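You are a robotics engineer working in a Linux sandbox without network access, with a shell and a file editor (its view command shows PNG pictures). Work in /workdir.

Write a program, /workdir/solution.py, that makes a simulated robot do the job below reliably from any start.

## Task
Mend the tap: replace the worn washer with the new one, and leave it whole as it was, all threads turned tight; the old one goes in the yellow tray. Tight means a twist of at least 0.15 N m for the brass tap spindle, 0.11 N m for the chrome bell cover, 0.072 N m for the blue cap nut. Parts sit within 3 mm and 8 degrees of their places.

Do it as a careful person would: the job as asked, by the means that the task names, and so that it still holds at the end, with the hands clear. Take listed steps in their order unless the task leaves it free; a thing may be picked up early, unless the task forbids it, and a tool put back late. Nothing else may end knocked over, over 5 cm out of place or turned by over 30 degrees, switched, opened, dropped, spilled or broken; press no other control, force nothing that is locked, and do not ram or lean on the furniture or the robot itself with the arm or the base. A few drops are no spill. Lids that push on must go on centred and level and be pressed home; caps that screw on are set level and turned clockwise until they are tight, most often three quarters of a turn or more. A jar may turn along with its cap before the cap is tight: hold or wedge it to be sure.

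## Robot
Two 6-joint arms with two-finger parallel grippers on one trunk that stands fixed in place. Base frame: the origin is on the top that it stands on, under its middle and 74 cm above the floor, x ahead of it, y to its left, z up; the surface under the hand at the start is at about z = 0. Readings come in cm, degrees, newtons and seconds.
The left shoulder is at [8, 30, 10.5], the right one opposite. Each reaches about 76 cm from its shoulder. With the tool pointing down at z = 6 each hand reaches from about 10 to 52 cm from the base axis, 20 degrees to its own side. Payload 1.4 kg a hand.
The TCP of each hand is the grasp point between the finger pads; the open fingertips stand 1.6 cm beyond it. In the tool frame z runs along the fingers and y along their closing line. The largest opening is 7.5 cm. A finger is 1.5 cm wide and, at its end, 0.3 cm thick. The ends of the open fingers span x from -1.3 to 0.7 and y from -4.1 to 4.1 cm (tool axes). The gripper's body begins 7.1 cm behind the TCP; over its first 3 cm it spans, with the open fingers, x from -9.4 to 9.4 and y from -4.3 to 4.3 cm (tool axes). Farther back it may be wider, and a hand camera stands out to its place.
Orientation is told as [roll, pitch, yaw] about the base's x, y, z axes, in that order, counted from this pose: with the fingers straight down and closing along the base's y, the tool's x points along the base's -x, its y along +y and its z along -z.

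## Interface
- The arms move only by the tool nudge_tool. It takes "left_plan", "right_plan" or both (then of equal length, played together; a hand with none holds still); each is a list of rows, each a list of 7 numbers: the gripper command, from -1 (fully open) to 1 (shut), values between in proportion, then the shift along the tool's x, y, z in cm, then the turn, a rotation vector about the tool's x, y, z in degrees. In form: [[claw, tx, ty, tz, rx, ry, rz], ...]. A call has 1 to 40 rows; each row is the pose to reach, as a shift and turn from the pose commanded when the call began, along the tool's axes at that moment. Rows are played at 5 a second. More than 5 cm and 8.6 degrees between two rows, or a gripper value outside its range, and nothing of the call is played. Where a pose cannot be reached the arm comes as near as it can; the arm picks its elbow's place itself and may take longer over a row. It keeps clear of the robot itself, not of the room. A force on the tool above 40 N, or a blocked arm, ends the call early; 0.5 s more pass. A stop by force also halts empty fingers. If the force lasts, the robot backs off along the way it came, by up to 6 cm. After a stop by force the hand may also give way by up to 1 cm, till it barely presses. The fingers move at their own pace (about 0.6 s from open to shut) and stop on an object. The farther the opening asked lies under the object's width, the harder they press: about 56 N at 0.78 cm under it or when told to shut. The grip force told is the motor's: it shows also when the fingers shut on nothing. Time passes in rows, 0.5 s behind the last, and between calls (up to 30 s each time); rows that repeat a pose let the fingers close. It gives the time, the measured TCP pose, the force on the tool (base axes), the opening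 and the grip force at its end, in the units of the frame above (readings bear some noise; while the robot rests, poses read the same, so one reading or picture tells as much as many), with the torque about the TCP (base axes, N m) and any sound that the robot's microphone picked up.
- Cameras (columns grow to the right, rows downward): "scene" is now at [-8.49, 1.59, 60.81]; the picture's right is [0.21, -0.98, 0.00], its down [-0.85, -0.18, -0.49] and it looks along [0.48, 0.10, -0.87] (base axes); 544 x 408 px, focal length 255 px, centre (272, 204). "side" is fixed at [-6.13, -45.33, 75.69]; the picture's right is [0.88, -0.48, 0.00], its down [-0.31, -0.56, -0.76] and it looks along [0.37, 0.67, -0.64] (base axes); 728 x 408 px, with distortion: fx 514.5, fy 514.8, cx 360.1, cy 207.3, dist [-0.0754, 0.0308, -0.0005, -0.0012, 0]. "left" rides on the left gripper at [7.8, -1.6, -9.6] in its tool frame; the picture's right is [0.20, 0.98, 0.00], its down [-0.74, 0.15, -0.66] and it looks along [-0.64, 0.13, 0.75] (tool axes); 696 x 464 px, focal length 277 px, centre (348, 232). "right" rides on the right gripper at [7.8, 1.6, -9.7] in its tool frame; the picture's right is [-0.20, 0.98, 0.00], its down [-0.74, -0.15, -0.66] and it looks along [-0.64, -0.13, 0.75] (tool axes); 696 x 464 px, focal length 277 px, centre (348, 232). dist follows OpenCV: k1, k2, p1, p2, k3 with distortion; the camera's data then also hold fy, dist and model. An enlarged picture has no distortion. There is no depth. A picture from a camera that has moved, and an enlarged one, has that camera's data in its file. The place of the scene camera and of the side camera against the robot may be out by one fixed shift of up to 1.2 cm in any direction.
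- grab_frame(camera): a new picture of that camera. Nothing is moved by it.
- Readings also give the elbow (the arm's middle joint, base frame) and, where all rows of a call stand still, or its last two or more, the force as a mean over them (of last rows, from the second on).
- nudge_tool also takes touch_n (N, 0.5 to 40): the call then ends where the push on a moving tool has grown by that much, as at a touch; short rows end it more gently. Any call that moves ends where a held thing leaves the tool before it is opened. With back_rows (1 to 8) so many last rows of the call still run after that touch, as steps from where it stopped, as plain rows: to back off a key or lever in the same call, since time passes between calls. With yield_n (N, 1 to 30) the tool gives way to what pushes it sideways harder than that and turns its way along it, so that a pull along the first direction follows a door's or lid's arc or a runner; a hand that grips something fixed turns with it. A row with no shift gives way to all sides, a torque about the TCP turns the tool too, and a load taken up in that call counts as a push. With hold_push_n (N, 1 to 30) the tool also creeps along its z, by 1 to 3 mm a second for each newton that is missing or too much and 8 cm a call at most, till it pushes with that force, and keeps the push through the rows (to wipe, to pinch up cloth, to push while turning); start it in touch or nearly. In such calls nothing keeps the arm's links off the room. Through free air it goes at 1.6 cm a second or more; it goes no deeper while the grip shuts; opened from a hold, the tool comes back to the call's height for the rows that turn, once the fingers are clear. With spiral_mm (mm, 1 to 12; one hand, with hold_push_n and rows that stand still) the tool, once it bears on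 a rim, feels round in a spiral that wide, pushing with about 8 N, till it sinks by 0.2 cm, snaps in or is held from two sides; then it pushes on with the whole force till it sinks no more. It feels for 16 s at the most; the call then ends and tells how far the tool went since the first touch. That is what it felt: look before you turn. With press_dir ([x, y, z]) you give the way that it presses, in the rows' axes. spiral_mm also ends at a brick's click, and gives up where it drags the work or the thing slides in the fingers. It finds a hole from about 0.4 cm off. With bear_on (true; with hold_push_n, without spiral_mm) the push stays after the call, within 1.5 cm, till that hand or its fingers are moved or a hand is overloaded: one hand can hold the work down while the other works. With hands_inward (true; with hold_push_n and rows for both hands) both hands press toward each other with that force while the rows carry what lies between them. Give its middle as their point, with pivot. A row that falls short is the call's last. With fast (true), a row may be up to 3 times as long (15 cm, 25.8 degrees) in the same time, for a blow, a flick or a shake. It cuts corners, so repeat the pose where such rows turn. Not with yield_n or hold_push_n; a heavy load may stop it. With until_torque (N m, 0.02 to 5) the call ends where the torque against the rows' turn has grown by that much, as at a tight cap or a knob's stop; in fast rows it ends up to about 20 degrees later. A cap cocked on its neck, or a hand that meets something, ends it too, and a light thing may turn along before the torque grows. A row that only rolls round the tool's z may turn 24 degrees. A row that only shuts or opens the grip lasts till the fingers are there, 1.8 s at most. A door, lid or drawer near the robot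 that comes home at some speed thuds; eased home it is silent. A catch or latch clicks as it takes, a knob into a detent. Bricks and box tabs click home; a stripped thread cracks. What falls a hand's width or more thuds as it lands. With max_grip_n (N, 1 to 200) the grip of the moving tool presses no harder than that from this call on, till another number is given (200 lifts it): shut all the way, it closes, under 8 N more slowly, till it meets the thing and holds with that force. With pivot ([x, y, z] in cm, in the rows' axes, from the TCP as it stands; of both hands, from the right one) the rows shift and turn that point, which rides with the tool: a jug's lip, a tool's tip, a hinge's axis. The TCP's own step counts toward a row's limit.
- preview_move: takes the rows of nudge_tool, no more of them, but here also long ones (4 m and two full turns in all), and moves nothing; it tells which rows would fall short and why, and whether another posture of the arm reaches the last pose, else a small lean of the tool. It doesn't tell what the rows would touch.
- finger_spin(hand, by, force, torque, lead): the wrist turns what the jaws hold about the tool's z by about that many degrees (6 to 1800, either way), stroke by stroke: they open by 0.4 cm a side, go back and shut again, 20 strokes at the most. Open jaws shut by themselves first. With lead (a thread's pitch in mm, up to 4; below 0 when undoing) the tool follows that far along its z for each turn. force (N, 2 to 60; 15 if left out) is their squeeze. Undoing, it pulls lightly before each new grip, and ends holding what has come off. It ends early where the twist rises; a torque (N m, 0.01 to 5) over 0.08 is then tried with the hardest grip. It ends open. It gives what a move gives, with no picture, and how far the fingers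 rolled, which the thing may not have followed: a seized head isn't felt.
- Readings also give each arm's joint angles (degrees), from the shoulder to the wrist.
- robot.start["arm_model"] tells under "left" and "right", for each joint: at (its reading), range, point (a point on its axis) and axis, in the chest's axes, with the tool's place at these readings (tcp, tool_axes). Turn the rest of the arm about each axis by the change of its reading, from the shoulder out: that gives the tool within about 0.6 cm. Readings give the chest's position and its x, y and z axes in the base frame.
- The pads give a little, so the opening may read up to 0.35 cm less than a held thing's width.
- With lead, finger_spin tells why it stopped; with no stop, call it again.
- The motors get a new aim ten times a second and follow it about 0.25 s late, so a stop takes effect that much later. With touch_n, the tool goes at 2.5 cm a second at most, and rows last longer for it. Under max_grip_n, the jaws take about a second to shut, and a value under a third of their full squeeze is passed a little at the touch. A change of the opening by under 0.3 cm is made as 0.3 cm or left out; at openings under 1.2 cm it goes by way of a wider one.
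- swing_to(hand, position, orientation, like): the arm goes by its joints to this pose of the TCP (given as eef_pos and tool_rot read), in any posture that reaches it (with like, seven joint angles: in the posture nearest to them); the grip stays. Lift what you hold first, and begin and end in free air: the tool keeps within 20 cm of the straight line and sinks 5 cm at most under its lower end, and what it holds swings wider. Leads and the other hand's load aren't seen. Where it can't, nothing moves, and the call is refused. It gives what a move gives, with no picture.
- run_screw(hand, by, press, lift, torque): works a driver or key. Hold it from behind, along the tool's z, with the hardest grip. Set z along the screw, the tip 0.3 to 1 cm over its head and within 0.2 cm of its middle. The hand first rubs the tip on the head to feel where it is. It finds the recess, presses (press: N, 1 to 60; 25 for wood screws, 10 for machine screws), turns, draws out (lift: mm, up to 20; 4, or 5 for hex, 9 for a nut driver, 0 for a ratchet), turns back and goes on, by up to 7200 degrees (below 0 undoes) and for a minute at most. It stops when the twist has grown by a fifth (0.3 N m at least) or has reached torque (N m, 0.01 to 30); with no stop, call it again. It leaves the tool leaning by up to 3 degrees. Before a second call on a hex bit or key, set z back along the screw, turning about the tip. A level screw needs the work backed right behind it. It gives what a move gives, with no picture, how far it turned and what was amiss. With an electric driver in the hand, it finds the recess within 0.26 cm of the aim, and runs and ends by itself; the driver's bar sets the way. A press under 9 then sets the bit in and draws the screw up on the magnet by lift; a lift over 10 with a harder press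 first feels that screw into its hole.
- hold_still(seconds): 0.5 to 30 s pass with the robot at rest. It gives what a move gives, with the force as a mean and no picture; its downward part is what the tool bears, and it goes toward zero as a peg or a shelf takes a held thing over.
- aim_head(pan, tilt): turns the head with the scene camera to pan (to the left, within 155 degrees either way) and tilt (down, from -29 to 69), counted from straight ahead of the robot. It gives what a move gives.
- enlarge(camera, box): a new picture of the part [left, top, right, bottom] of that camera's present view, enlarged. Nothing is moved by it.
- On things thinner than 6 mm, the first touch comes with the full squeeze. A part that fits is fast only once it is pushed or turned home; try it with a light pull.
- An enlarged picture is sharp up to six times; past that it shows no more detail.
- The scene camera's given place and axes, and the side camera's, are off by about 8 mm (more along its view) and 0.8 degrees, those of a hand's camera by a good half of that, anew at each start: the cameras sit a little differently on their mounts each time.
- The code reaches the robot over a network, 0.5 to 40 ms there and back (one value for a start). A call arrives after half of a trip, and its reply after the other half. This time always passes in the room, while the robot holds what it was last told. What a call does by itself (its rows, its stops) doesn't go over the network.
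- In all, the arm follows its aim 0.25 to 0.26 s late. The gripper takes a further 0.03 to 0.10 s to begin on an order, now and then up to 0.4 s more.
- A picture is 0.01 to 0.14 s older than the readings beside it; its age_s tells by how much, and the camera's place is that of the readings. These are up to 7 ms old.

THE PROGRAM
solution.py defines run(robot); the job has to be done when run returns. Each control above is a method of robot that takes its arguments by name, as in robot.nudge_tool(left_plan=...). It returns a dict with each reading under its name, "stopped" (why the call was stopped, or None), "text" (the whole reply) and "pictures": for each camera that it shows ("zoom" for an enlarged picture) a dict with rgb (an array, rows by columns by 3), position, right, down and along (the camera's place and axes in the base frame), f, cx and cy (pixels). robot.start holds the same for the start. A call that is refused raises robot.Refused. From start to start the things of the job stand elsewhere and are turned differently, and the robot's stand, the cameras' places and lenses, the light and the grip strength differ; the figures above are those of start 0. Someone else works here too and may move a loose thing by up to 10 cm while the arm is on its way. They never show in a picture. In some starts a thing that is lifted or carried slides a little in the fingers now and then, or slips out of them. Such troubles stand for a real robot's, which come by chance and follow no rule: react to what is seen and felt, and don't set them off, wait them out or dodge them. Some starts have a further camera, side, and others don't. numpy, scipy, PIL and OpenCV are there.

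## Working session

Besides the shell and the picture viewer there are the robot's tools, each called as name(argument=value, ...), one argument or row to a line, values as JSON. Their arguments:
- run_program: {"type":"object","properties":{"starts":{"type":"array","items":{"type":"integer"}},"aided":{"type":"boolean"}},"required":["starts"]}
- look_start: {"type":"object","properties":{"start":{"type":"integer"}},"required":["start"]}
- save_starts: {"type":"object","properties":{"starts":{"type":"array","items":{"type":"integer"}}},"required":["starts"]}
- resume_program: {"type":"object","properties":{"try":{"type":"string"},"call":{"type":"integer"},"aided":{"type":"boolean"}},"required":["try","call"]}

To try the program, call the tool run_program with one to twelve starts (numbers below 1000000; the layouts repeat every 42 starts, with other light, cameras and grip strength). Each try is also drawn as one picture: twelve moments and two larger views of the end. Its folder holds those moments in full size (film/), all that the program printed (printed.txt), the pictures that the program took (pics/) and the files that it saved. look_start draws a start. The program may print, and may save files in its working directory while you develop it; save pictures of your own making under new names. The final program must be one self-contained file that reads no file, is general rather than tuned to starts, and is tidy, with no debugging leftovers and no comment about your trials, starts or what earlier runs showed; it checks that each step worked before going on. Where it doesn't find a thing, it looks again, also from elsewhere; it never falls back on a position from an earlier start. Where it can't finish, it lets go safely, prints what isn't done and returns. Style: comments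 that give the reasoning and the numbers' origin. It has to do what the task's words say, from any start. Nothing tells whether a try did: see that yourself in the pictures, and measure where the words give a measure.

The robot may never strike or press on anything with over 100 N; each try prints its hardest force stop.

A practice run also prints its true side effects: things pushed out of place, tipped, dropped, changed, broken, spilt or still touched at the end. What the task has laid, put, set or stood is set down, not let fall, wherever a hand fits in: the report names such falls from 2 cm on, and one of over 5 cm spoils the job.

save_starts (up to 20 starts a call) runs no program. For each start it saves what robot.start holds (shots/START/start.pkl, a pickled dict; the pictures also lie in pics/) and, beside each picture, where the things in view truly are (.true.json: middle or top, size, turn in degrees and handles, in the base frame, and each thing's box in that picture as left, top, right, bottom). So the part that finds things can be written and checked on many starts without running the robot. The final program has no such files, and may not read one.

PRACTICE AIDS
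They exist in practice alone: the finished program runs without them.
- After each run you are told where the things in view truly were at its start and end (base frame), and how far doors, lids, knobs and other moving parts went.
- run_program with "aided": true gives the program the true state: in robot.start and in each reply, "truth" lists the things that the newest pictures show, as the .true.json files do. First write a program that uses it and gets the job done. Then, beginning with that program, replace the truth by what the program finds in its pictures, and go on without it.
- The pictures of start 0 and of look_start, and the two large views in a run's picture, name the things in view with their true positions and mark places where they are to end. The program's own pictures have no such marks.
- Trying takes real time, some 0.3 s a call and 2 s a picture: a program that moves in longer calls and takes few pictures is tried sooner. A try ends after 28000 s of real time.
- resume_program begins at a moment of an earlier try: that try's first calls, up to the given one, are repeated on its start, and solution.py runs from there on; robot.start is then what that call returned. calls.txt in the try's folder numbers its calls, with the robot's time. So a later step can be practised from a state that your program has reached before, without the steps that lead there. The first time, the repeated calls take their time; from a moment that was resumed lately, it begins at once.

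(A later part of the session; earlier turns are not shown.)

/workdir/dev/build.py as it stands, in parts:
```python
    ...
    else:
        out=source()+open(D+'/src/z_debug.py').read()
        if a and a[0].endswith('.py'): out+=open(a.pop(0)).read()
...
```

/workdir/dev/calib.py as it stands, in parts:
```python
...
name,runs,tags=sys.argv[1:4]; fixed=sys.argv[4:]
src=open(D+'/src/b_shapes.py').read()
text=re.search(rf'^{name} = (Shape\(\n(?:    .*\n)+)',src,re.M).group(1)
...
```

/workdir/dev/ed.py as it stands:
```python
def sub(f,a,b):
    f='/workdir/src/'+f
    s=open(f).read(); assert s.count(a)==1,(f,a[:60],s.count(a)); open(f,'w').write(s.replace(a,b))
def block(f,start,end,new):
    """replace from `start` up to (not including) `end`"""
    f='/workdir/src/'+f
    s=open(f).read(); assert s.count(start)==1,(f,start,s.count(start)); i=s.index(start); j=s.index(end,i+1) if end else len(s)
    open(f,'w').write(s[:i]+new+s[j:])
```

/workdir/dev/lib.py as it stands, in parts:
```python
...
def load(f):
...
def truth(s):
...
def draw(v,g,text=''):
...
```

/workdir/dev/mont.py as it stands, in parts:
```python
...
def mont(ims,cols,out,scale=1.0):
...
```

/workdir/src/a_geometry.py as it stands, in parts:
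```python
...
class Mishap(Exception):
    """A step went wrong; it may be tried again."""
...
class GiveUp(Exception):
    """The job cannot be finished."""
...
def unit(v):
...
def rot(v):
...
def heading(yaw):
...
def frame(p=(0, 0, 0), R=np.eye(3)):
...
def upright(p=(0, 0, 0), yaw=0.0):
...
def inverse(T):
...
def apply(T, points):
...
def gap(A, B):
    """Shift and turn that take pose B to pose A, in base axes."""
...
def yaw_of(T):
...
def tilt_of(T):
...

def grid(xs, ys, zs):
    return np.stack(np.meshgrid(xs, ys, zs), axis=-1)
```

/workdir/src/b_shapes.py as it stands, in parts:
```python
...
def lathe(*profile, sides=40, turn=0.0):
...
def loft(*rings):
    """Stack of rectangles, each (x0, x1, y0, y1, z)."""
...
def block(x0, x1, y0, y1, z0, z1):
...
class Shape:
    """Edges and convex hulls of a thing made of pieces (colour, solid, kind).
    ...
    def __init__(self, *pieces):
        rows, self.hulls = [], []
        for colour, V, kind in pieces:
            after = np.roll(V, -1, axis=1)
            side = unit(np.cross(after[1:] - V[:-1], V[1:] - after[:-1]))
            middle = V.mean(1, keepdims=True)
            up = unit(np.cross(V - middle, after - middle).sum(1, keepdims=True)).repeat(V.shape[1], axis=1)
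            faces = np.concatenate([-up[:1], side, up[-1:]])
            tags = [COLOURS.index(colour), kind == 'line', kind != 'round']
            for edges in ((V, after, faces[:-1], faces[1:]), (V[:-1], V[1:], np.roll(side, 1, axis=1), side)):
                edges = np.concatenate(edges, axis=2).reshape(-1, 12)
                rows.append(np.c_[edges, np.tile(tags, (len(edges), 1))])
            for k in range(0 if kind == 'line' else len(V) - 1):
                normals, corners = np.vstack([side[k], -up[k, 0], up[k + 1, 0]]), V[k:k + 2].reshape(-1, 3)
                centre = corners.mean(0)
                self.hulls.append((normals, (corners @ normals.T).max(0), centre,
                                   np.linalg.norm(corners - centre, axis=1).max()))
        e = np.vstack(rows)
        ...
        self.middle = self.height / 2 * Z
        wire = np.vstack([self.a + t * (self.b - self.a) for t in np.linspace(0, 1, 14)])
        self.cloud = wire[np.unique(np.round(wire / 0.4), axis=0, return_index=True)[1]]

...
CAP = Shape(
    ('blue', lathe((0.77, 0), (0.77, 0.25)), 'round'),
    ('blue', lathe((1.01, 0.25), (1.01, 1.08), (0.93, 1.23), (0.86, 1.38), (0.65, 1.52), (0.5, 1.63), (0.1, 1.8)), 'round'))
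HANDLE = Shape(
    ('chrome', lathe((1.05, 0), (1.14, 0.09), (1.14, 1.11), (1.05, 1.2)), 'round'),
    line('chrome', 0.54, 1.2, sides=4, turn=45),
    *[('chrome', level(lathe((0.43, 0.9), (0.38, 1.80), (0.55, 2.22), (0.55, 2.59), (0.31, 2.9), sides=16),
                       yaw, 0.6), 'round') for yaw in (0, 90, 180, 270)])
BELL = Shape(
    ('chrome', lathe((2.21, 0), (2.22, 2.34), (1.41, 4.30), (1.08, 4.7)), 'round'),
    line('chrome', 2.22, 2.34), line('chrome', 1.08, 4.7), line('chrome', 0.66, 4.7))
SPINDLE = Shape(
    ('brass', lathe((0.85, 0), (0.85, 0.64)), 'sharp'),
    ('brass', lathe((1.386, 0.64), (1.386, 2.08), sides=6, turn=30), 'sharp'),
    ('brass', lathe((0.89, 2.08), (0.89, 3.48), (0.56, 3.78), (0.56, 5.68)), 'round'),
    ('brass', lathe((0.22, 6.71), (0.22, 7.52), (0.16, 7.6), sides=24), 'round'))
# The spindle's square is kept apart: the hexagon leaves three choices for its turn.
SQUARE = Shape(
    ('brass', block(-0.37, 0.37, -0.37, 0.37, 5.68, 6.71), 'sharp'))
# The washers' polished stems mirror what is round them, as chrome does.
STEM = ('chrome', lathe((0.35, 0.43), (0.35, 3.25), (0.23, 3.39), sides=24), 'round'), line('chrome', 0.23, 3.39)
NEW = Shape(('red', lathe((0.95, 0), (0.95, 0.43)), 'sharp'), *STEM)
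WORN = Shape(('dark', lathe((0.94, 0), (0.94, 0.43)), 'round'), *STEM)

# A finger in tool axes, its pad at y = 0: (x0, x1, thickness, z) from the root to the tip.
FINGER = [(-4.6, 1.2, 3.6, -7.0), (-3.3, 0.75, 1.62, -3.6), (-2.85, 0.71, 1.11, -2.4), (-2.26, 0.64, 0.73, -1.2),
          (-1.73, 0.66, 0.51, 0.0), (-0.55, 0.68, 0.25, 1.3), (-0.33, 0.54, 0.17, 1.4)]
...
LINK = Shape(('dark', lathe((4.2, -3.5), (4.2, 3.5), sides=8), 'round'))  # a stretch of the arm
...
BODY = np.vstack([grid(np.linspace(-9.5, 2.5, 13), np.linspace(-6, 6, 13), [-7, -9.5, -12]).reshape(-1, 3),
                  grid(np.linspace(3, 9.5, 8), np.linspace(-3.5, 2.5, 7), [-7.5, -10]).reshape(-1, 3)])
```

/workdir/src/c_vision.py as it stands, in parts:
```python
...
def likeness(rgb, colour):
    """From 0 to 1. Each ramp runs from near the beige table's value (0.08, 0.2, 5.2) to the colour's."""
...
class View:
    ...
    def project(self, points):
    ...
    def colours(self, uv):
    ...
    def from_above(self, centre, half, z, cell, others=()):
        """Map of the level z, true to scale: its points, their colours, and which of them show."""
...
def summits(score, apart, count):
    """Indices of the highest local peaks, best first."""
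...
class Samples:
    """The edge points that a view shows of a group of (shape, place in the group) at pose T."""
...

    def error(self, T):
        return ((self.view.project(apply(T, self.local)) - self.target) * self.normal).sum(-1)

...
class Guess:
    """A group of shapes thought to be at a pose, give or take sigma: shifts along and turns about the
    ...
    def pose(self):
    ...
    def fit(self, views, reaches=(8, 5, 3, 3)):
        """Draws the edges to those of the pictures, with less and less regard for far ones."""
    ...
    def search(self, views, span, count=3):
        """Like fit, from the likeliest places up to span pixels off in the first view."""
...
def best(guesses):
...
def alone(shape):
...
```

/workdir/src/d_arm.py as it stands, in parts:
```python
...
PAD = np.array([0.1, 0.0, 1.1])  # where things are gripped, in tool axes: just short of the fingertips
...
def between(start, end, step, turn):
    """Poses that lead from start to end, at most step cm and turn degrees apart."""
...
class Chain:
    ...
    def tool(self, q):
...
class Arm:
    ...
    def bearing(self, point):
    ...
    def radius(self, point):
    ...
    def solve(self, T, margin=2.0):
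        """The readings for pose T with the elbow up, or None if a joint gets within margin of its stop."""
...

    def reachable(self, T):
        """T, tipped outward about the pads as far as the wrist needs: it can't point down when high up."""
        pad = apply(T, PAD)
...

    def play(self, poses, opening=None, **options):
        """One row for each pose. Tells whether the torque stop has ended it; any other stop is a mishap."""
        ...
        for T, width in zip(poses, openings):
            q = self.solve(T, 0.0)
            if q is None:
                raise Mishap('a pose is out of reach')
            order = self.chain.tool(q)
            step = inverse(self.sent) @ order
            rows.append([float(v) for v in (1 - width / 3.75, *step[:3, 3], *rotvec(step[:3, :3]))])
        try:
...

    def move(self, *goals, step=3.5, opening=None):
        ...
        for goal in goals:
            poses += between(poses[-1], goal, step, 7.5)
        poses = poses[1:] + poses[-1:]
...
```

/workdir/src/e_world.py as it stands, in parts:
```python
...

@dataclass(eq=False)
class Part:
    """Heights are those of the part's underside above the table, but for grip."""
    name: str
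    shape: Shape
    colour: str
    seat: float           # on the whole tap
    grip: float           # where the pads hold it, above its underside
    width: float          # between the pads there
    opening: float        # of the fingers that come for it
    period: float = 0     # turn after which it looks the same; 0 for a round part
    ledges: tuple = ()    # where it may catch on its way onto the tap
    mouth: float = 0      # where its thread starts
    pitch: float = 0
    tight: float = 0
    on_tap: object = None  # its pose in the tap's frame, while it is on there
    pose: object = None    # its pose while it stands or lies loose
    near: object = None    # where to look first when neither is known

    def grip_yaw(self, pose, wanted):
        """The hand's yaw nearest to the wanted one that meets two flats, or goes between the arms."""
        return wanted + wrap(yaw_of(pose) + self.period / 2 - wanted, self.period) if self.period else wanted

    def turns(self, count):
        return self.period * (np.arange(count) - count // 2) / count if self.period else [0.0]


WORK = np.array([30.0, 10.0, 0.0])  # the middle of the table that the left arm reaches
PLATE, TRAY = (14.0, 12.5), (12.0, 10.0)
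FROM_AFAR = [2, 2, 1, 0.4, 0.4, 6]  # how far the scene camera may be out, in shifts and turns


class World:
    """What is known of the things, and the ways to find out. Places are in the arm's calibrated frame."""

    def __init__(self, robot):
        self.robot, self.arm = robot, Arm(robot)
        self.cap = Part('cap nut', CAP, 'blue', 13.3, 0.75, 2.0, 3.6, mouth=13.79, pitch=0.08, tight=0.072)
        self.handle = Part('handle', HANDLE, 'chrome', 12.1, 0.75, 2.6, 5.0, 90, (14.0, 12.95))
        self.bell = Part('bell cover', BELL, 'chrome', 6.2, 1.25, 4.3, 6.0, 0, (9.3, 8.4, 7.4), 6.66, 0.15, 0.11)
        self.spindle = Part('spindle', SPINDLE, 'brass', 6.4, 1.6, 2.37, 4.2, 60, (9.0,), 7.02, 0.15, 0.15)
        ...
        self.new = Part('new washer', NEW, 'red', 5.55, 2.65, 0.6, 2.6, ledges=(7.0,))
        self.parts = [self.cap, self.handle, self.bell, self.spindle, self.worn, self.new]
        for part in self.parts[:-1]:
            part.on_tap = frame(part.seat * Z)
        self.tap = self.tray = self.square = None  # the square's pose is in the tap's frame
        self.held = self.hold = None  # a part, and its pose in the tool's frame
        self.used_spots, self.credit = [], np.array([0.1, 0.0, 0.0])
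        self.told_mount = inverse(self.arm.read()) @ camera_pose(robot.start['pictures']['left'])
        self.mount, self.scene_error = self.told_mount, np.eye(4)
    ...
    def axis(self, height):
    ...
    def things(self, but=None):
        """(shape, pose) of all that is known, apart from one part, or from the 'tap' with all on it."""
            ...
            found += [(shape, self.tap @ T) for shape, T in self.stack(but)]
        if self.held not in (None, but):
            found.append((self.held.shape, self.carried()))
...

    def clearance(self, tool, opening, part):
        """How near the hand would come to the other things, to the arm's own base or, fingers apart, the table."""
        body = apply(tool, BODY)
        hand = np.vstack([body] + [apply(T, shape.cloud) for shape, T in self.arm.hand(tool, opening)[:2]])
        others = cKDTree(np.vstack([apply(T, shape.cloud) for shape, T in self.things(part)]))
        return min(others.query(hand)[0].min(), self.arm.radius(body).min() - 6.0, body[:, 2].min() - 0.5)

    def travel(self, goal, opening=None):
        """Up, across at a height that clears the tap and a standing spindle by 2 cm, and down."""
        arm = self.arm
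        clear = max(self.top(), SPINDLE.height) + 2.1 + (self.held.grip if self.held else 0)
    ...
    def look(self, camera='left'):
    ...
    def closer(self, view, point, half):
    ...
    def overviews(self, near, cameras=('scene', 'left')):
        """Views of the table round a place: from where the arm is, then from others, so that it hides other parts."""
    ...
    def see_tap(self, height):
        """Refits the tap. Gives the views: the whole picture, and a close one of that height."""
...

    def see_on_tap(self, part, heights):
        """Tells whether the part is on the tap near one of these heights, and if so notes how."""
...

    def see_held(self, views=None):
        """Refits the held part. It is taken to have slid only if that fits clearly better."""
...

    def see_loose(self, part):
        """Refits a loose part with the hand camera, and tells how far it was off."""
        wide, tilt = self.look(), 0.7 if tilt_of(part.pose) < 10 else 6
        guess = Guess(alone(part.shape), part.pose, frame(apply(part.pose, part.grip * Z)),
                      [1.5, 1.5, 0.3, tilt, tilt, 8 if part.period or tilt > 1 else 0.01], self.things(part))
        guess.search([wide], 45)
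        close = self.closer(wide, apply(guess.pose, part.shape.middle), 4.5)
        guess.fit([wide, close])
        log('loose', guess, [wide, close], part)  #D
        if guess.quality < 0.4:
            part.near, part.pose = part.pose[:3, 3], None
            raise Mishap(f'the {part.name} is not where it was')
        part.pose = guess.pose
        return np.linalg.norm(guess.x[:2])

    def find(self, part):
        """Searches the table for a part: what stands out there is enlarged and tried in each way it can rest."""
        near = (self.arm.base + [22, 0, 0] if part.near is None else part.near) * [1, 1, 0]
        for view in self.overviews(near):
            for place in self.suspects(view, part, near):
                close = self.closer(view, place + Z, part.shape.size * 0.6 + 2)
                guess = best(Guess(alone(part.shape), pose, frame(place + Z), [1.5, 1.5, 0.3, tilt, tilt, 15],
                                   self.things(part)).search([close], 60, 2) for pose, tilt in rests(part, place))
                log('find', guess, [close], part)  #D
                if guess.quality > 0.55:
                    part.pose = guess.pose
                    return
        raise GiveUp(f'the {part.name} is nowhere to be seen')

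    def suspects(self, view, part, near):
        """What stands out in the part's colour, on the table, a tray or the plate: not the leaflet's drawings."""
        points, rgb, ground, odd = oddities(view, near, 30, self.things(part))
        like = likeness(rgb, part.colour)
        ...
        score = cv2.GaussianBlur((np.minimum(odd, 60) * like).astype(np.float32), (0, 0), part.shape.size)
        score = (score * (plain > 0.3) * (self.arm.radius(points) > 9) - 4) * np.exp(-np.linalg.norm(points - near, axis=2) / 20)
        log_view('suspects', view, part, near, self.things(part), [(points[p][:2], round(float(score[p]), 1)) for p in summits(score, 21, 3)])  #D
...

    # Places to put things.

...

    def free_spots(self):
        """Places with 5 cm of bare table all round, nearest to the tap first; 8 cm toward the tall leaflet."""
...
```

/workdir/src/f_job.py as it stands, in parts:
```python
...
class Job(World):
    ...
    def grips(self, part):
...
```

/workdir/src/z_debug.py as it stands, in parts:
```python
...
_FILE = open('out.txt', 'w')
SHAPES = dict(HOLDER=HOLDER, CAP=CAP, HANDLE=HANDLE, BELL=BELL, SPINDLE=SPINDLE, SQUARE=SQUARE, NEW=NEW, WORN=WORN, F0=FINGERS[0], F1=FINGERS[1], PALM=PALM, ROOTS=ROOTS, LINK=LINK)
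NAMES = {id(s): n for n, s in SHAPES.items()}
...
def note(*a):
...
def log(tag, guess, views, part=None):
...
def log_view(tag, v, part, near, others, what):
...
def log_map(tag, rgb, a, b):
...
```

View /workdir/v/a.png

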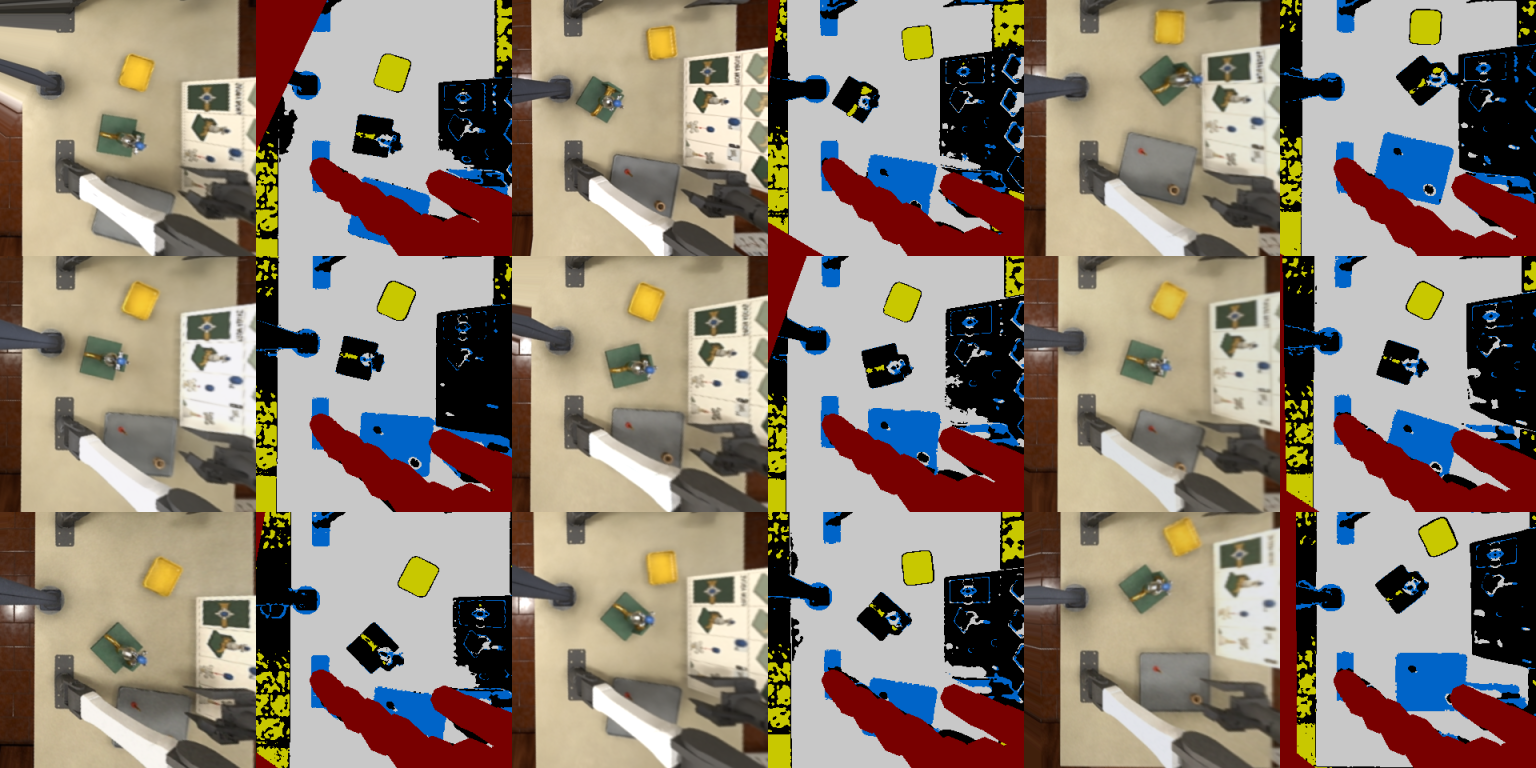

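```bash
cd /workdir; cp -r src /tmp/src_029; cat > /tmp/e1.py <<'EOF'
import sys; sys.path.insert(0,'/workdir/dev')
from ed import *
# shapes
sub('b_shapes.py',"""    ('brass', lathe((0.22, 6.71), (0.22, 7.52), (0.16, 7.6), sides=24), 'round'))
# The spindle's square is kept apart: the hexagon leaves three choices for its turn.
SQUARE = Shape(
    ('brass', block(-0.37, 0.37, -0.37, 0.37, 5.68, 6.71), 'sharp'))""",
"""    ('brass', lathe((0.22, 6.69), (0.22, 7.52), (0.16, 7.6), sides=24), 'round'))
# The spindle's square is kept apart, as the hexagon doesn't tell its turn.
SQUARE = Shape(('brass', lathe((0.502, 5.68), (0.502, 6.58), (0.35, 6.69), sides=4, turn=45), 'sharp'))""")
sub('b_shapes.py',"""WORN = Shape(('dark', lathe((0.94, 0), (0.94, 0.43)), 'round'), *STEM)
""","""WORN = Shape(('dark', lathe((0.94, 0), (0.94, 0.43)), 'round'), *STEM)
# The leaflet leans back from its origin, the right end of its foot.
LEAFLET = Shape(('chrome', loft(*[(0.7 * z, 0.7 * z + 1, 0, 42, z) for z in np.linspace(0, 26.5, 12)]), 'round'))
""")
sub('b_shapes.py',"np.linspace(0, 1, 14)])","np.linspace(0, 1, 40)])")
# vision
sub('c_vision.py',"""    def error(self, T):""",'''    def contrast(self, T, span):
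        """How well even faint edges are met, from 0 to 1, at the best shift of up to span pixels."""
        steps = np.arange(-span, span + 1)
        uv = self.view.project(apply(T, self.local)) + grid(steps, steps, [0])[..., :2].reshape(-1, 1, 2)
        inside, outside = (np.sqrt(self.view.colours(uv + side * self.normal) + 10) for side in (-1.2, 1.2))
        step = np.linalg.norm(inside - outside, axis=2)
        return (step / (step + 0.5)).mean(1).max()

    def error(self, T):''')
# arm
block('d_arm.py',"    def reachable(self, T):","    def play(",'''    def reachable(self, T, margin=2.0):
        """T, tipped outward about the pads as far as the wrist needs: it can't point down when high up."""
        pad = apply(T, PAD)
        for extra in range(60):
            tipped = frame(pad, rot(extra * heading(self.bearing(pad) - 90))) @ frame(-pad) @ T
            if self.solve(tipped, margin) is not None:
                return tipped
        raise Mishap('a place is out of reach')

''')
sub('d_arm.py',"""            q = self.solve(T, 0.0)
            if q is None:
                raise Mishap('a pose is out of reach')
            order = self.chain.tool(q)
""","""            order = self.chain.tool(self.solve(self.reachable(T, 0.3), 0.0))
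""")
sub('d_arm.py',"between(poses[-1], goal, step, 7.5)","between(poses[-1], goal, step, 7.0)")
# world
block('e_world.py',"@dataclass(eq=False)","    def grip_yaw(",'''@dataclass(eq=False)
class Part:
    """Heights are those of the part's underside above the table, but for the grips."""
    name: str
    shape: Shape
    colour: str
    seat: float            # on the whole tap
    grip: float            # where the pads hold it, above its underside
    width: float           # between the pads there
    opening: float         # of the fingers that come for it
    tilts: tuple = ()      # at which it rests on its side
    waist: tuple = ()      # grip and width when it lies so
    period: float = 0      # turn after which it looks the same; 0 for a round part
    ledges: tuple = ()     # where it may catch on its way onto the tap
    mouth: float = 0       # where its thread starts
    pitch: float = 0
    tight: float = 0
    on_tap: object = None  # its pose in the tap's frame, while it is on there
    pose: object = None    # its pose while it stands or lies loose
    near: object = None    # where to look first when neither is known
    placed: bool = False   # it stands where it was set down

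    def lose(self, near):
        self.near, self.on_tap, self.pose, self.placed = near, None, None, False

    def rests(self, place):
        """The poses in which it may rest with its middle over place."""
        standing = [upright(yaw=turn) for turn in self.turns(3)]
        lying = [upright(yaw=yaw) @ frame(R=rot([0, tilt, 0])) for tilt in self.tilts for yaw in range(0, 360, 24)]
        return [frame(place - [*apply(T, self.shape.middle)[:2], apply(T, self.shape.cloud)[:, 2].min()]) @ T
                for T in standing + lying]

    def doubt(self, pose, shift):
        """The frame and the sigmas for fitting it near a resting pose."""
        about = upright(apply(pose, self.shape.middle), slope_of(pose))
        if lies(pose):
            return about, [shift, shift, 0.3, 20 if self.period else 0.01, 3, 12]
        tilt = 0.7 + 0.5 * tilt_of(pose)
        return about, [shift, shift, 0.3, tilt, tilt, 10 if self.period else 0.01]

''')
sub('a_geometry.py',"def grid(xs",'''def slope_of(T):
    """The yaw toward which the axis tilts."""
    return np.degrees(np.arctan2(T[1, 2], T[0, 2]))


def lies(T):
    return tilt_of(T) > 45


def grid(xs''')
block('e_world.py',"        self.cap = Part(","        self.parts = [",'''        self.cap = Part('cap nut', CAP, 'blue', 13.3, 0.75, 2.0, 3.6, (90,), (0.75, 2.0),
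                        mouth=13.79, pitch=0.08, tight=0.072)
        self.handle = Part('handle', HANDLE, 'chrome', 12.1, 0.75, 2.6, 5.0, period=90, ledges=(14.0, 12.95))
        self.bell = Part('bell cover', BELL, 'chrome', 6.2, 1.25, 4.3, 6.0, (90, 112), (1.7, 4.3),
                         ledges=(9.3, 8.4, 7.4), mouth=6.66, pitch=0.15, tight=0.11)
        self.spindle = Part('spindle', SPINDLE, 'brass', 6.4, 1.6, 2.37, 4.2, (98,), (4.6, 1.1),
                            period=60, ledges=(9.0,), mouth=7.02, pitch=0.15, tight=0.15)
        self.worn, self.new = (Part(name, shape, colour, 5.6, 2.65, 0.6, 2.6, (102,), (2.0, 0.6), ledges=(7.0,))
                               for name, shape, colour in (('worn washer', WORN, 'dark'), ('new washer', NEW, 'red')))
''')
sub('e_world.py',"""        self.tap = self.tray = self.square = None  # the square's pose is in the tap's frame
        self.held = self.hold = None  # a part, and its pose in the tool's frame
        self.used_spots, self.credit = [], np.array([0.1, 0.0, 0.0])
""","""        self.tap = self.tray = self.leaflet = self.rims = None
        self.square = 0.0  # the yaw of the spindle's square on the tap
        self.held = self.hold = self.span = None  # a part, its pose in the tool's frame, and its width there
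        self.used_spots = []
""")
sub('e_world.py',"""        if self.held not in (None, but):""","""        if self.leaflet is not None:
            found.append((LEAFLET, self.leaflet))
        if self.held not in (None, but):""")
block('e_world.py',"    def clearance(","    def travel(",'''    def clearance(self, tool, opening, part):
        """How near the hand would come to the other things, and its body to the table, its rims and the robot."""
        body = apply(tool, BODY)
        hand = np.vstack([body] + [apply(T, shape.cloud) for shape, T in self.arm.hand(tool, opening)[:2]])
        others = cKDTree(np.vstack([apply(T, shape.cloud) for shape, T in self.things(part)]))
        rims = np.inf if self.rims is None else self.rims.query(body)[0].min()
        robot = min(self.arm.radius(body).min(), np.linalg.norm(body[:, :2], axis=1).min()) - 6.0  # base and mast
        return min(others.query(hand)[0].min(), rims, robot, 2.0 + body[:, 2].min() - 0.5)

''')
block('e_world.py',"    def see_on_tap(","    def see_held(",'''    def see_on_tap(self, part, heights, askew=False):
        """Where on the tap the part is, near one of these heights, in the tap's frame; None if it isn't seen."""
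        views = self.see_tap(np.mean(heights) + min(part.shape.height / 2 + 1.5, 2.5) - 1)
        play, tilt = (0.3, 8) if askew else (0.1 if part in (self.new, self.worn) else 0.04, 0.5)
        yaw = 0.0 if part.on_tap is None else yaw_of(part.on_tap)
        guesses = [Guess(alone(part.shape), self.tap @ upright(z * Z, yaw + turn), frame(self.axis(z)),
                         [play, play, 0.3, tilt, tilt, 10 if part.period else 0.01], self.things(part))
                   for z in heights for turn in part.turns(3)]
        guess = best(g.search(views, 20) if askew else g.fit(views, (12, 8, 5, 3)) for g in guesses)
        log('on tap', guess, views, part)  #D
        return inverse(self.tap) @ guess.pose if guess.quality > 0.4 else None

    def see_square(self, view):
        """Finds the turn of the spindle's square. Brass against brass, its edges score 0.7 when met, else 0.45."""
        close, yaws = self.closer(view, self.axis(12.8), 1.5), np.arange(0, 90, 1.5)
        poses = [self.tap @ upright(self.spindle.seat * Z, yaw) for yaw in yaws]
        scores = [Samples(close, alone(SQUARE), T, self.things(), 3).contrast(T, 8) for T in poses]
        self.square = yaws[np.argmax(scores)]
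        note('square', self.square, max(scores), np.median(scores))  #D

''')
block('e_world.py',"    def see_loose(","    def suspects(",'''    def see_loose(self, part):
        """Refits a loose part with the hand camera, and tells how far it was off."""
        wide = self.look()
        ray = unit(part.pose[:3, 3] - wide.pose[:3, 3])
        for span, depths in ((45, [0.0]), (90, [-2.0, -1.0, 0.0, 1.0, 2.0])):
            starts = [frame(depth * ray) @ part.pose for depth in depths]
            guess = best(Guess(alone(part.shape), T, *part.doubt(T, 1.5), self.things(part)).search([wide], span)
                         for T in starts)
            close = self.closer(wide, apply(guess.pose, part.shape.middle), 4.5)
            guess.fit([wide, close])
            log('loose', guess, [wide, close], part)  #D
            if guess.quality > 0.45:
                before, part.pose = part.pose, guess.pose
                return np.linalg.norm(gap(part.pose, before) * [1, 1, 1, 0.05, 0.05, 0.05])
        part.lose(part.pose[:3, 3])
        raise Mishap(f'the {part.name} is not where it was')

    def find(self, part):
        """Searches the table for a part: what stands out there is enlarged and tried in each way it can rest."""
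        near = (self.arm.base + [22, 0, 0] if part.near is None else part.near) * [1, 1, 0]
        for view in self.overviews(near):
            for place in self.suspects(view, part, near):
                close = self.closer(view, place + Z, part.shape.size * 0.6 + 2)
                guess = best(Guess(alone(part.shape), T, *part.doubt(T, 1.5), self.things(part)).search([close], 60, 2)
                             for T in part.rests(place))
                log('find', guess, [close], part)  #D
                if guess.quality > 0.55:
                    part.pose = guess.pose
                    return
        raise GiveUp(f'the {part.name} is nowhere to be seen')

''')
sub('e_world.py','''"""What stands out in the part's colour, on the table, a tray or the plate: not the leaflet's drawings."""''','''"""What stands out in the part's colour, on the table, a tray or the plate, within the arm's reach."""''')
block('e_world.py',"        score = (score * (plain > 0.3)","    # Places to put things.",'''        inside = (np.abs(self.arm.radius(points) - 36) < 27) & (np.linalg.norm(points, axis=2) > 6)
        score = (score * (plain > 0.3) * inside - 4) * np.exp(-np.linalg.norm(points - near, axis=2) / 20)
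        log_view('suspects', view, part, near, self.things(part), [(points[p][:2], round(float(score[p]), 1)) for p in summits(score, 21, 5)])  #D
        # The plate is 1.35 high, and the trays' floors 0.45.
        floor = np.where(on_plate, 1.35, np.where(likeness(ground, 'table') > 0.5, 0.0, 0.45))
        return [points[p] * [1, 1, 0] + floor[p] * Z for p in summits(score, 21, 5)]

''')
block('e_world.py',"    def free_spots(self):",None,'''    def find_leaflet(self):
        """Its foot is the first line across, beyond the tap, that has 25 cm on end of neither table nor tray."""
        points, rgb, shown = self.look('scene').from_above(WORK + [20, 0, 0], 35, 0, 0.5, self.things())
        other = shown & (np.max([likeness(rgb, colour) for colour in ('table', 'grey', 'yellow')], axis=0) < 0.5)
        other = cv2.morphologyEx(other.astype(np.uint8), cv2.MORPH_CLOSE, np.ones((7, 7)))  # its drawings
        paper = points[cv2.morphologyEx(other, cv2.MORPH_OPEN, np.ones((51, 9))) > 0]
        if len(paper):
            foot = paper[paper[:, 0] < paper[:, 0].min() + 2]
            self.leaflet = frame(foot.min(0))
        note('leaflet', None if self.leaflet is None else self.leaflet[:3, 3])  #D

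    def free_spots(self):
        """Places with 5 cm of bare table all round, nearest to the tap first, and clear of the camera's mast."""
        tap = self.axis(0)
        for view in self.overviews(tap, ['scene']):
            points, rgb, shown = view.from_above(tap, 40, 0, 0.4, self.things())
            bare = shown & (likeness(cv2.medianBlur(rgb, 3), 'table') > 0.5)
            self.rims = cKDTree(points[~bare] + 1.8 * Z)  # whatever else is there is taken to be as high as a tray
            room = 0.4 * cv2.distanceTransform(np.pad(bare, 1).astype(np.uint8), cv2.DIST_L2, 5)[1:-1, 1:-1]
            clear = ((room > 5) & (np.linalg.norm(points - tap, axis=2) > 14) & (np.abs(self.arm.radius(points) - 34) < 13)
                     & (points[..., 0] > 10) & (np.linalg.norm(points, axis=2) > 16))
            log_map('spots', rgb, bare, clear)  #D
            yield from sorted(points[clear][::7], key=lambda p: np.linalg.norm(p - tap))
''')
sub('z_debug.py',"LINK=LINK)","LINK=LINK, LEAFLET=LEAFLET)")
EOF
python3 /tmp/e1.py; sed -i 's/LINK=LINK)/LINK=LINK, LEAFLET=LEAFLET)/' dev/lib.py
cat > dev/m2.py <<'EOF'
from lib import *
class Rb:
    def __init__(s,n): s.start=pickle.load(open(f'{D}/shots/{n}/start.pkl','rb'))
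    def grab_frame(s,camera): return s.start
for n in range(42):
    rb=Rb(n); w=World(rb); t=truth(n); L=t['tap leaflet']; H=t['tap in its holder']
    w.tap=upright([*H['centre'][:2],0],H['yaw'])
    w.find_leaflet()
    print(n, None if w.leaflet is None else w.leaflet[:2,3]-[L['centre'][0]-9.65,L['centre'][1]-21], end=' | ')
EOF
python3 dev/m2.py
```

```text
0 [ 2.65 -0.3 ] | 1 [ 1.95 -0.3 ] | 2 [0.65 1.  ] | 3 [ 1.05 -1.4 ] | 4 [1.65 0.5 ] | 5 [ 4.65 -1.  ] | 6 [1.05 0.2 ] | 7 [5.85 1.5 ] | 8 [ 1.45 -1.2 ] | 9 [ 1.15 -0.5 ] | 10 [-1.85  0.  ] | 11 [10.15  0.  ] | 12 [ 2.15 -2.5 ] | 13 [2.75 2.4 ] | 14 [-0.35  0.  ] | 15 [ 1.15 -0.4 ] | 16 [ 2.65 -1.  ] | 17 [ 2.15 -0.5 ] | 18 [1.35 1.5 ] | 19 [1.65 0.  ] | 20 [ 1.95 -0.2 ] | 21 [3.45 0.7 ] | 22 [-0.35 -0.6 ] | 23 [1.65 0.9 ] | 24 [ 2.25 -0.4 ] | 25 [ 2.15 -1.  ] | 26 [0.65 0.5 ] | 27 [ 1.55 -0.6 ] | 28 [ 0.65 -0.5 ] | 29 [3.65 0.5 ] | 30 [ 1.35 -0.1 ] | 31 [5.65 0.  ] | 32 [ 0.65 -0.5 ] | 33 [3.65 0.5 ] | 34 [ 2.05 -0.6 ] | 35 [4.65 0.  ] | 36 [12.15  2.  ] | 37 [3.65 0.5 ] | 38 [ 4.15 -1.  ] | 39 [4.05 2.3 ] | 40 [ 0.35 -1.9 ] | 41 [1.15 0.5 ] | 
```

```bash
cd /workdir; python3 dev/m1.py 11 36 7 31 35 10 >/dev/null
```

```text
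(no output)
```

View /workdir/v/a.png

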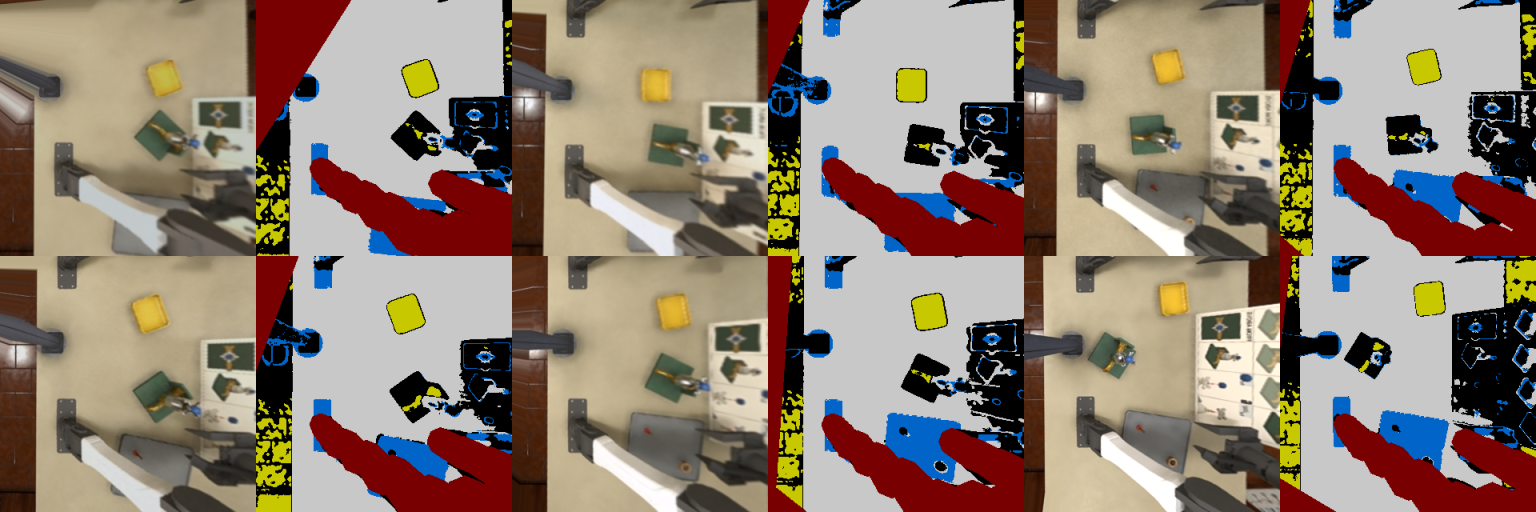

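```bash
cd /workdir; cat > /tmp/e2.py <<'EOF'
import sys; sys.path.insert(0,'/workdir/dev')
from ed import *
block('e_world.py',"    def find_leaflet(self):","    def free_spots(",'''    def find_leaflet(self):
        """It is the nearest patch of 8 x 8 cm, beyond the tap and to its right, that is neither table nor tray."""
        points, rgb, shown = self.look('scene').from_above(self.axis(0) + [32, -5, 0], 25, 0, 0.5, self.things())
        other = shown & (np.max([likeness(rgb, colour) for colour in ('table', 'grey', 'yellow')], axis=0) < 0.5)
        other = cv2.morphologyEx(other.astype(np.uint8), cv2.MORPH_CLOSE, np.ones((7, 7)))  # fills in the drawings
        other = cv2.morphologyEx(other, cv2.MORPH_OPEN, np.ones((17, 17)), borderValue=0)
        paper = points[(other > 0) & (points[..., 1] < self.axis(0)[1])]
        if len(paper):
            self.leaflet = frame(paper[paper[:, 0] < paper[:, 0].min() + 2].min(0))
        note('leaflet', None if self.leaflet is None else self.leaflet[:3, 3])  #D

''')
EOF
python3 /tmp/e2.py; python3 dev/m2.py
```

```text
0 [ 1.05 -0.5 ] | 1 [ 2.25 -0.2 ] | 2 [0.25 1.  ] | 3 [ 1.05 -1.4 ] | 4 [0.35 0.8 ] | 5 [ 4.45 -0.8 ] | 6 [0.65 0.3 ] | 7 [0.55 1.8 ] | 8 [ 1.15 -1.3 ] | 9 [ 1.25 -0.3 ] | 10 [-2.05  0.1 ] | 11 [1.55 0.4 ] | 12 [ 1.85 -2.1 ] | 13 [1.05 5.5 ] | 14 [-0.65 -0.1 ] | 15 [ 0.95 -0.2 ] | 16 [ 1.95 -0.6 ] | 17 [ 2.05 -0.8 ] | 18 [0.35 1.4 ] | 19 [0.55 0.  ] | 20 [ 1.65 -0.1 ] | 21 [3.75 1.  ] | 22 [-1.05 -0.4 ] | 23 [-1.15 20.7 ] | 24 [1.15 0.  ] | 25 [ 1.85 -1.1 ] | 26 [0.55 0.7 ] | 27 [ 1.35 -0.3 ] | 28 [-0.15 -0.2 ] | 29 [-1.75  0.9 ] | 30 [ 0.75 -0.1 ] | 31 [5.45 0.1 ] | 32 [-0.45 -0.5 ] | 33 [2.55 0.8 ] | 34 [ 1.95 -0.5 ] | 35 [3.55 0.  ] | 36 [0.75 2.1 ] | 37 [3.45 0.8 ] | 38 [ 2.45 -0.4 ] | 39 [-5.65  8.5 ]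 | 40 [ 0.65 -1.5 ] | 41 [-0.05  0.5 ] | 
```

```bash
cd /workdir; cat > dev/m2.py <<'EOF'
from lib import *
class Rb:
    def __init__(s,n): s.start=pickle.load(open(f'{D}/shots/{n}/start.pkl','rb'))
    def grab_frame(s,camera): return s.start
ims=[]
for n in map(int,sys.argv[1:]):
    rb=Rb(n); w=World(rb); t=truth(n); L=t['tap leaflet']; H=t['tap in its holder']
    v=w.look('scene'); T=frame([L['centre'][0]-9.65,L['centre'][1]-21,0])
    g=Guess(alone(LEAFLET),T,T,[3,3,0.5,0.5,8,2]).fit([v],(16,12,8,5,3,3))
    print(n,g.x,g.quality); ims.append(draw(v,g))
mont(ims,3,D+'/v/a.png',0.95)
EOF
python3 dev/m2.py 5 31 23 39 10 21
```

```text
5 [ 0.81  0.8   0.09  0.01 -4.95  0.16] 0.6923076923076923
31 [ 1.39 -0.07  0.1   0.01 -3.44 -0.1 ] 0.7534246575342466
23 [-0.48  0.06 -0.04 -0.05  1.6   0.21] 0.559322033898305
39 [ 0.03 -0.35 -0.   -0.    0.09  0.03] 0.32323232323232326
10 [ 0.02 -0.19  0.04 -0.   -3.55  0.34] 0.6923076923076923
21 [-0.2   0.46 -0.02 -0.04  0.21  0.16] 0.6142857142857143
```

View /workdir/v/a.png

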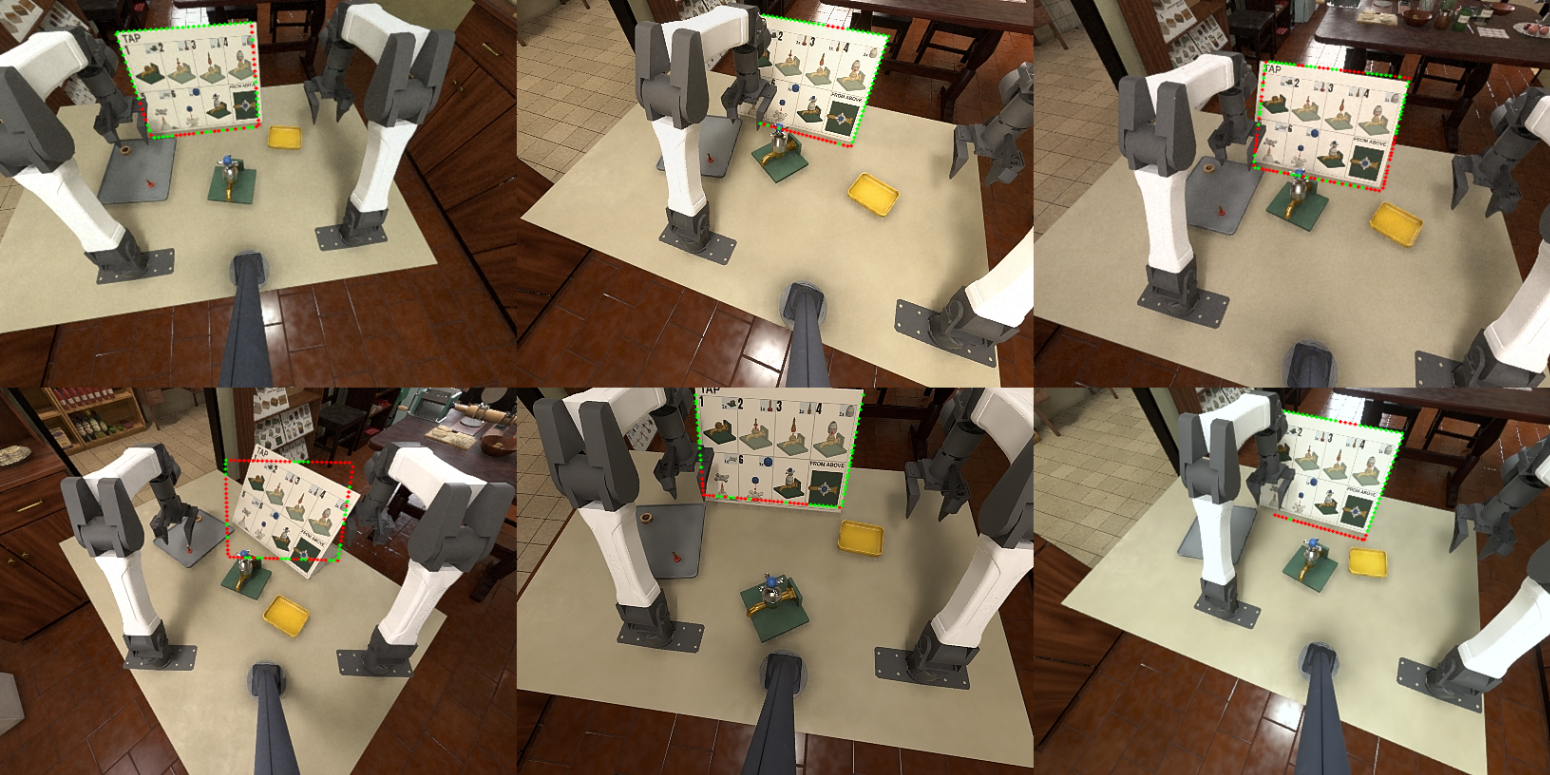

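```bash
cd /workdir; cat > /tmp/e2.py <<'EOF'
import sys; sys.path.insert(0,'/workdir/dev')
from ed import *
block('b_shapes.py',"# The leaflet leans","\n\n# A finger",'''# The leaflet leans back from the middle of its foot.
LEAFLET = Shape(('chrome', loft(*[(0.66 * z, 0.66 * z + 0.5, -21, 21, z) for z in np.linspace(0, 26.3, 12)]), 'round'))''')
block('e_world.py',"    def find_leaflet(self):","    def free_spots(",'''    def find_leaflet(self):
        """It is only to be kept clear of. It faces the robot from somewhere beyond the tap."""
        view = self.look('scene')
        starts = [upright(self.axis(0) + 22 * heading(yaw), yaw) for yaw in range(-48, 49, 8)]
        guess = best(Guess(alone(LEAFLET), T, T, [12, 12, 0.3, 0.3, 2, 4], self.things()).search([view], 50) for T in starts)
        log('leaflet', guess, [view])  #D
        self.leaflet = guess.pose if guess.quality > 0.45 else None

''')
EOF
python3 /tmp/e2.py; cat > dev/m2.py <<'EOF'
from lib import *
import lib
class Rb:
    def __init__(s,n): s.start=pickle.load(open(f'{D}/shots/{n}/start.pkl','rb'))
    def grab_frame(s,camera): return s.start
G=[]
lib.log=lambda tag,g,v: G.append(g)
for n in range(42):
    rb=Rb(n); w=World(rb); t=truth(n); L=t['tap leaflet']; H=t['tap in its holder']
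    w.tap=upright([*H['centre'][:2],0],H['yaw']); t0=time.time()
    w.find_leaflet(); g=G[-1]; T=upright([*L['centre'][:2],0],L['yaw']+90)@frame([-9.65,0,0])
    print(n,L['yaw']+90,apply(inverse(T),w.tap[:3,3])[:2].round(),'q%.2f'%g.quality,apply(inverse(T),g.pose[:3,3])[:2].round(1),round(yaw_of(g.pose)-yaw_of(T)),end=' | ' if n%3<2 else '\n')
print(time.time()-t0)
EOF
python3 dev/m2.py
```

```text
0 -1.0 [-15.   4.] q0.74 [ 0.8 -1.4] 0 | 1 1.0 [-18.  -2.] q0.69 [ 0.6 -0. ] -2 | 2 0.0 [-23.  -3.] q0.61 [-3.9  1.1] -1
3 0.0 [-23.   0.] q0.79 [-0.  -1.2] -1 | 4 0.0 [-13.  -6.] q0.69 [-0.5  0.6] 0 | 5 0.0 [-27.  -7.] q0.66 [ 3.4 -0.4] 8
6 0.0 [-15.  -5.] q0.78 [0.3 0.4] 0 | 7 1.0 [-25.  -4.] q1.00 [-0.7  1.2] -1 | 8 -1.0 [-27.  -4.] q0.76 [-1.8 -0.9] 0
9 0.0 [-30.  -4.] q0.62 [ 1.2 -1.3] 8 | 10 0.0 [-33.  -5.] q0.86 [-2.2 -0. ] 0 | 11 0.0 [-13.  -8.] q0.60 [ 3.4 -0.2] -1
12 0.0 [-28.  -4.] q0.67 [-1.6 -2.5] 1 | 13 -43.0 [-12.  -0.] q0.75 [-0.4  0.3] 3 | 14 0.0 [-19.  -3.] q0.67 [-1.1 -0.5] -1
15 0.0 [-27.  -4.] q0.89 [ 0.6 -0.7] 0 | 16 0.0 [-15.   1.] q0.71 [ 1.3 -1. ] -1 | 17 0.0 [-24.  -1.] q0.70 [ 0.3 -0.9] 0
18 -3.0 [-12.  -0.] q0.74 [19.  -0.9] 3 | 19 0.0 [-23.  -6.] q0.92 [-0.5 -0.1] 0 | 20 -1.0 [-23.  -9.] q0.86 [ 0.8 -0.8] 0
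21 -1.0 [-21.  -7.] q0.63 [3.7 2.1] -7 | 22 -1.0 [-27.   1.] q0.78 [-1.2 -1. ] 1 | 23 -1.0 [-14.   1.] q0.73 [1.4 0.4] -1
24 -1.0 [-21.   2.] q0.65 [0.5 9.3] 9 | 25 0.0 [-22.  -4.] q0.69 [-0.9 -1. ] -1 | 26 0.0 [-18.  -6.] q0.70 [0.3 0.1] -1
27 -1.0 [-14. -11.] q0.66 [1.  1.4] -7 | 28 0.0 [-13.  -6.] q0.73 [-1.3 -0.6] 1 | 29 0.0 [-9.  5.] q0.63 [16.6 -1. ] -1
30 -2.0 [-13.  -0.] q0.71 [ 0.5 -0.9] 1 | 31 0.0 [-16.  -0.] q0.83 [ 5.1 -0.3] 0 | 32 0.0 [-12.  -0.] q0.74 [-0.8 -0.6] 0
33 0.0 [-29.  -3.] q1.00 [2.1 0.1] 0 | 34 0.0 [-20.  -8.] q0.74 [ 1.4 -1. ] 0 | 35 -1.0 [-15.  -2.] q0.89 [ 3.1 -0.8] 0
36 0.0 [-14.  -5.] q0.71 [12.6  1.7] 0 | 37 0.0 [-14.  -3.] q0.74 [1.5 1.7] 0 | 38 0.0 [-15.  -2.] q0.88 [ 1.4 -0.6] -1
39 -45.0 [-16.  -6.] q0.82 [1.4 0.7] 5 | 40 0.0 [-24.  -6.] q0.96 [-0.1 -1.9] 0 | 41 0.0 [-20.  -3.] q0.79 [-1.4  0.4] 0
1.4674954414367676
```

```bash
cd /workdir; cat > dev/m2.py <<'EOF'
from lib import *
import lib
class Rb:
    def __init__(s,n): s.start=pickle.load(open(f'{D}/shots/{n}/start.pkl','rb'))
    def grab_frame(s,camera): return s.start
G=[]; ims=[]
lib.log=lambda tag,g,v: G.append((g,v[0]))
for n in map(int,sys.argv[1:]):
    rb=Rb(n); w=World(rb); t=truth(n); L=t['tap leaflet']; H=t['tap in its holder']
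    w.tap=upright([*H['centre'][:2],0],H['yaw'])
    w.find_leaflet(); g,v=G[-1]; ims.append(draw(v,g,str(n)))
mont(ims,3,D+'/v/a.png',0.8)
EOF
python3 dev/m2.py 18 29 36 24 31 5
```

```text
(no output)
```

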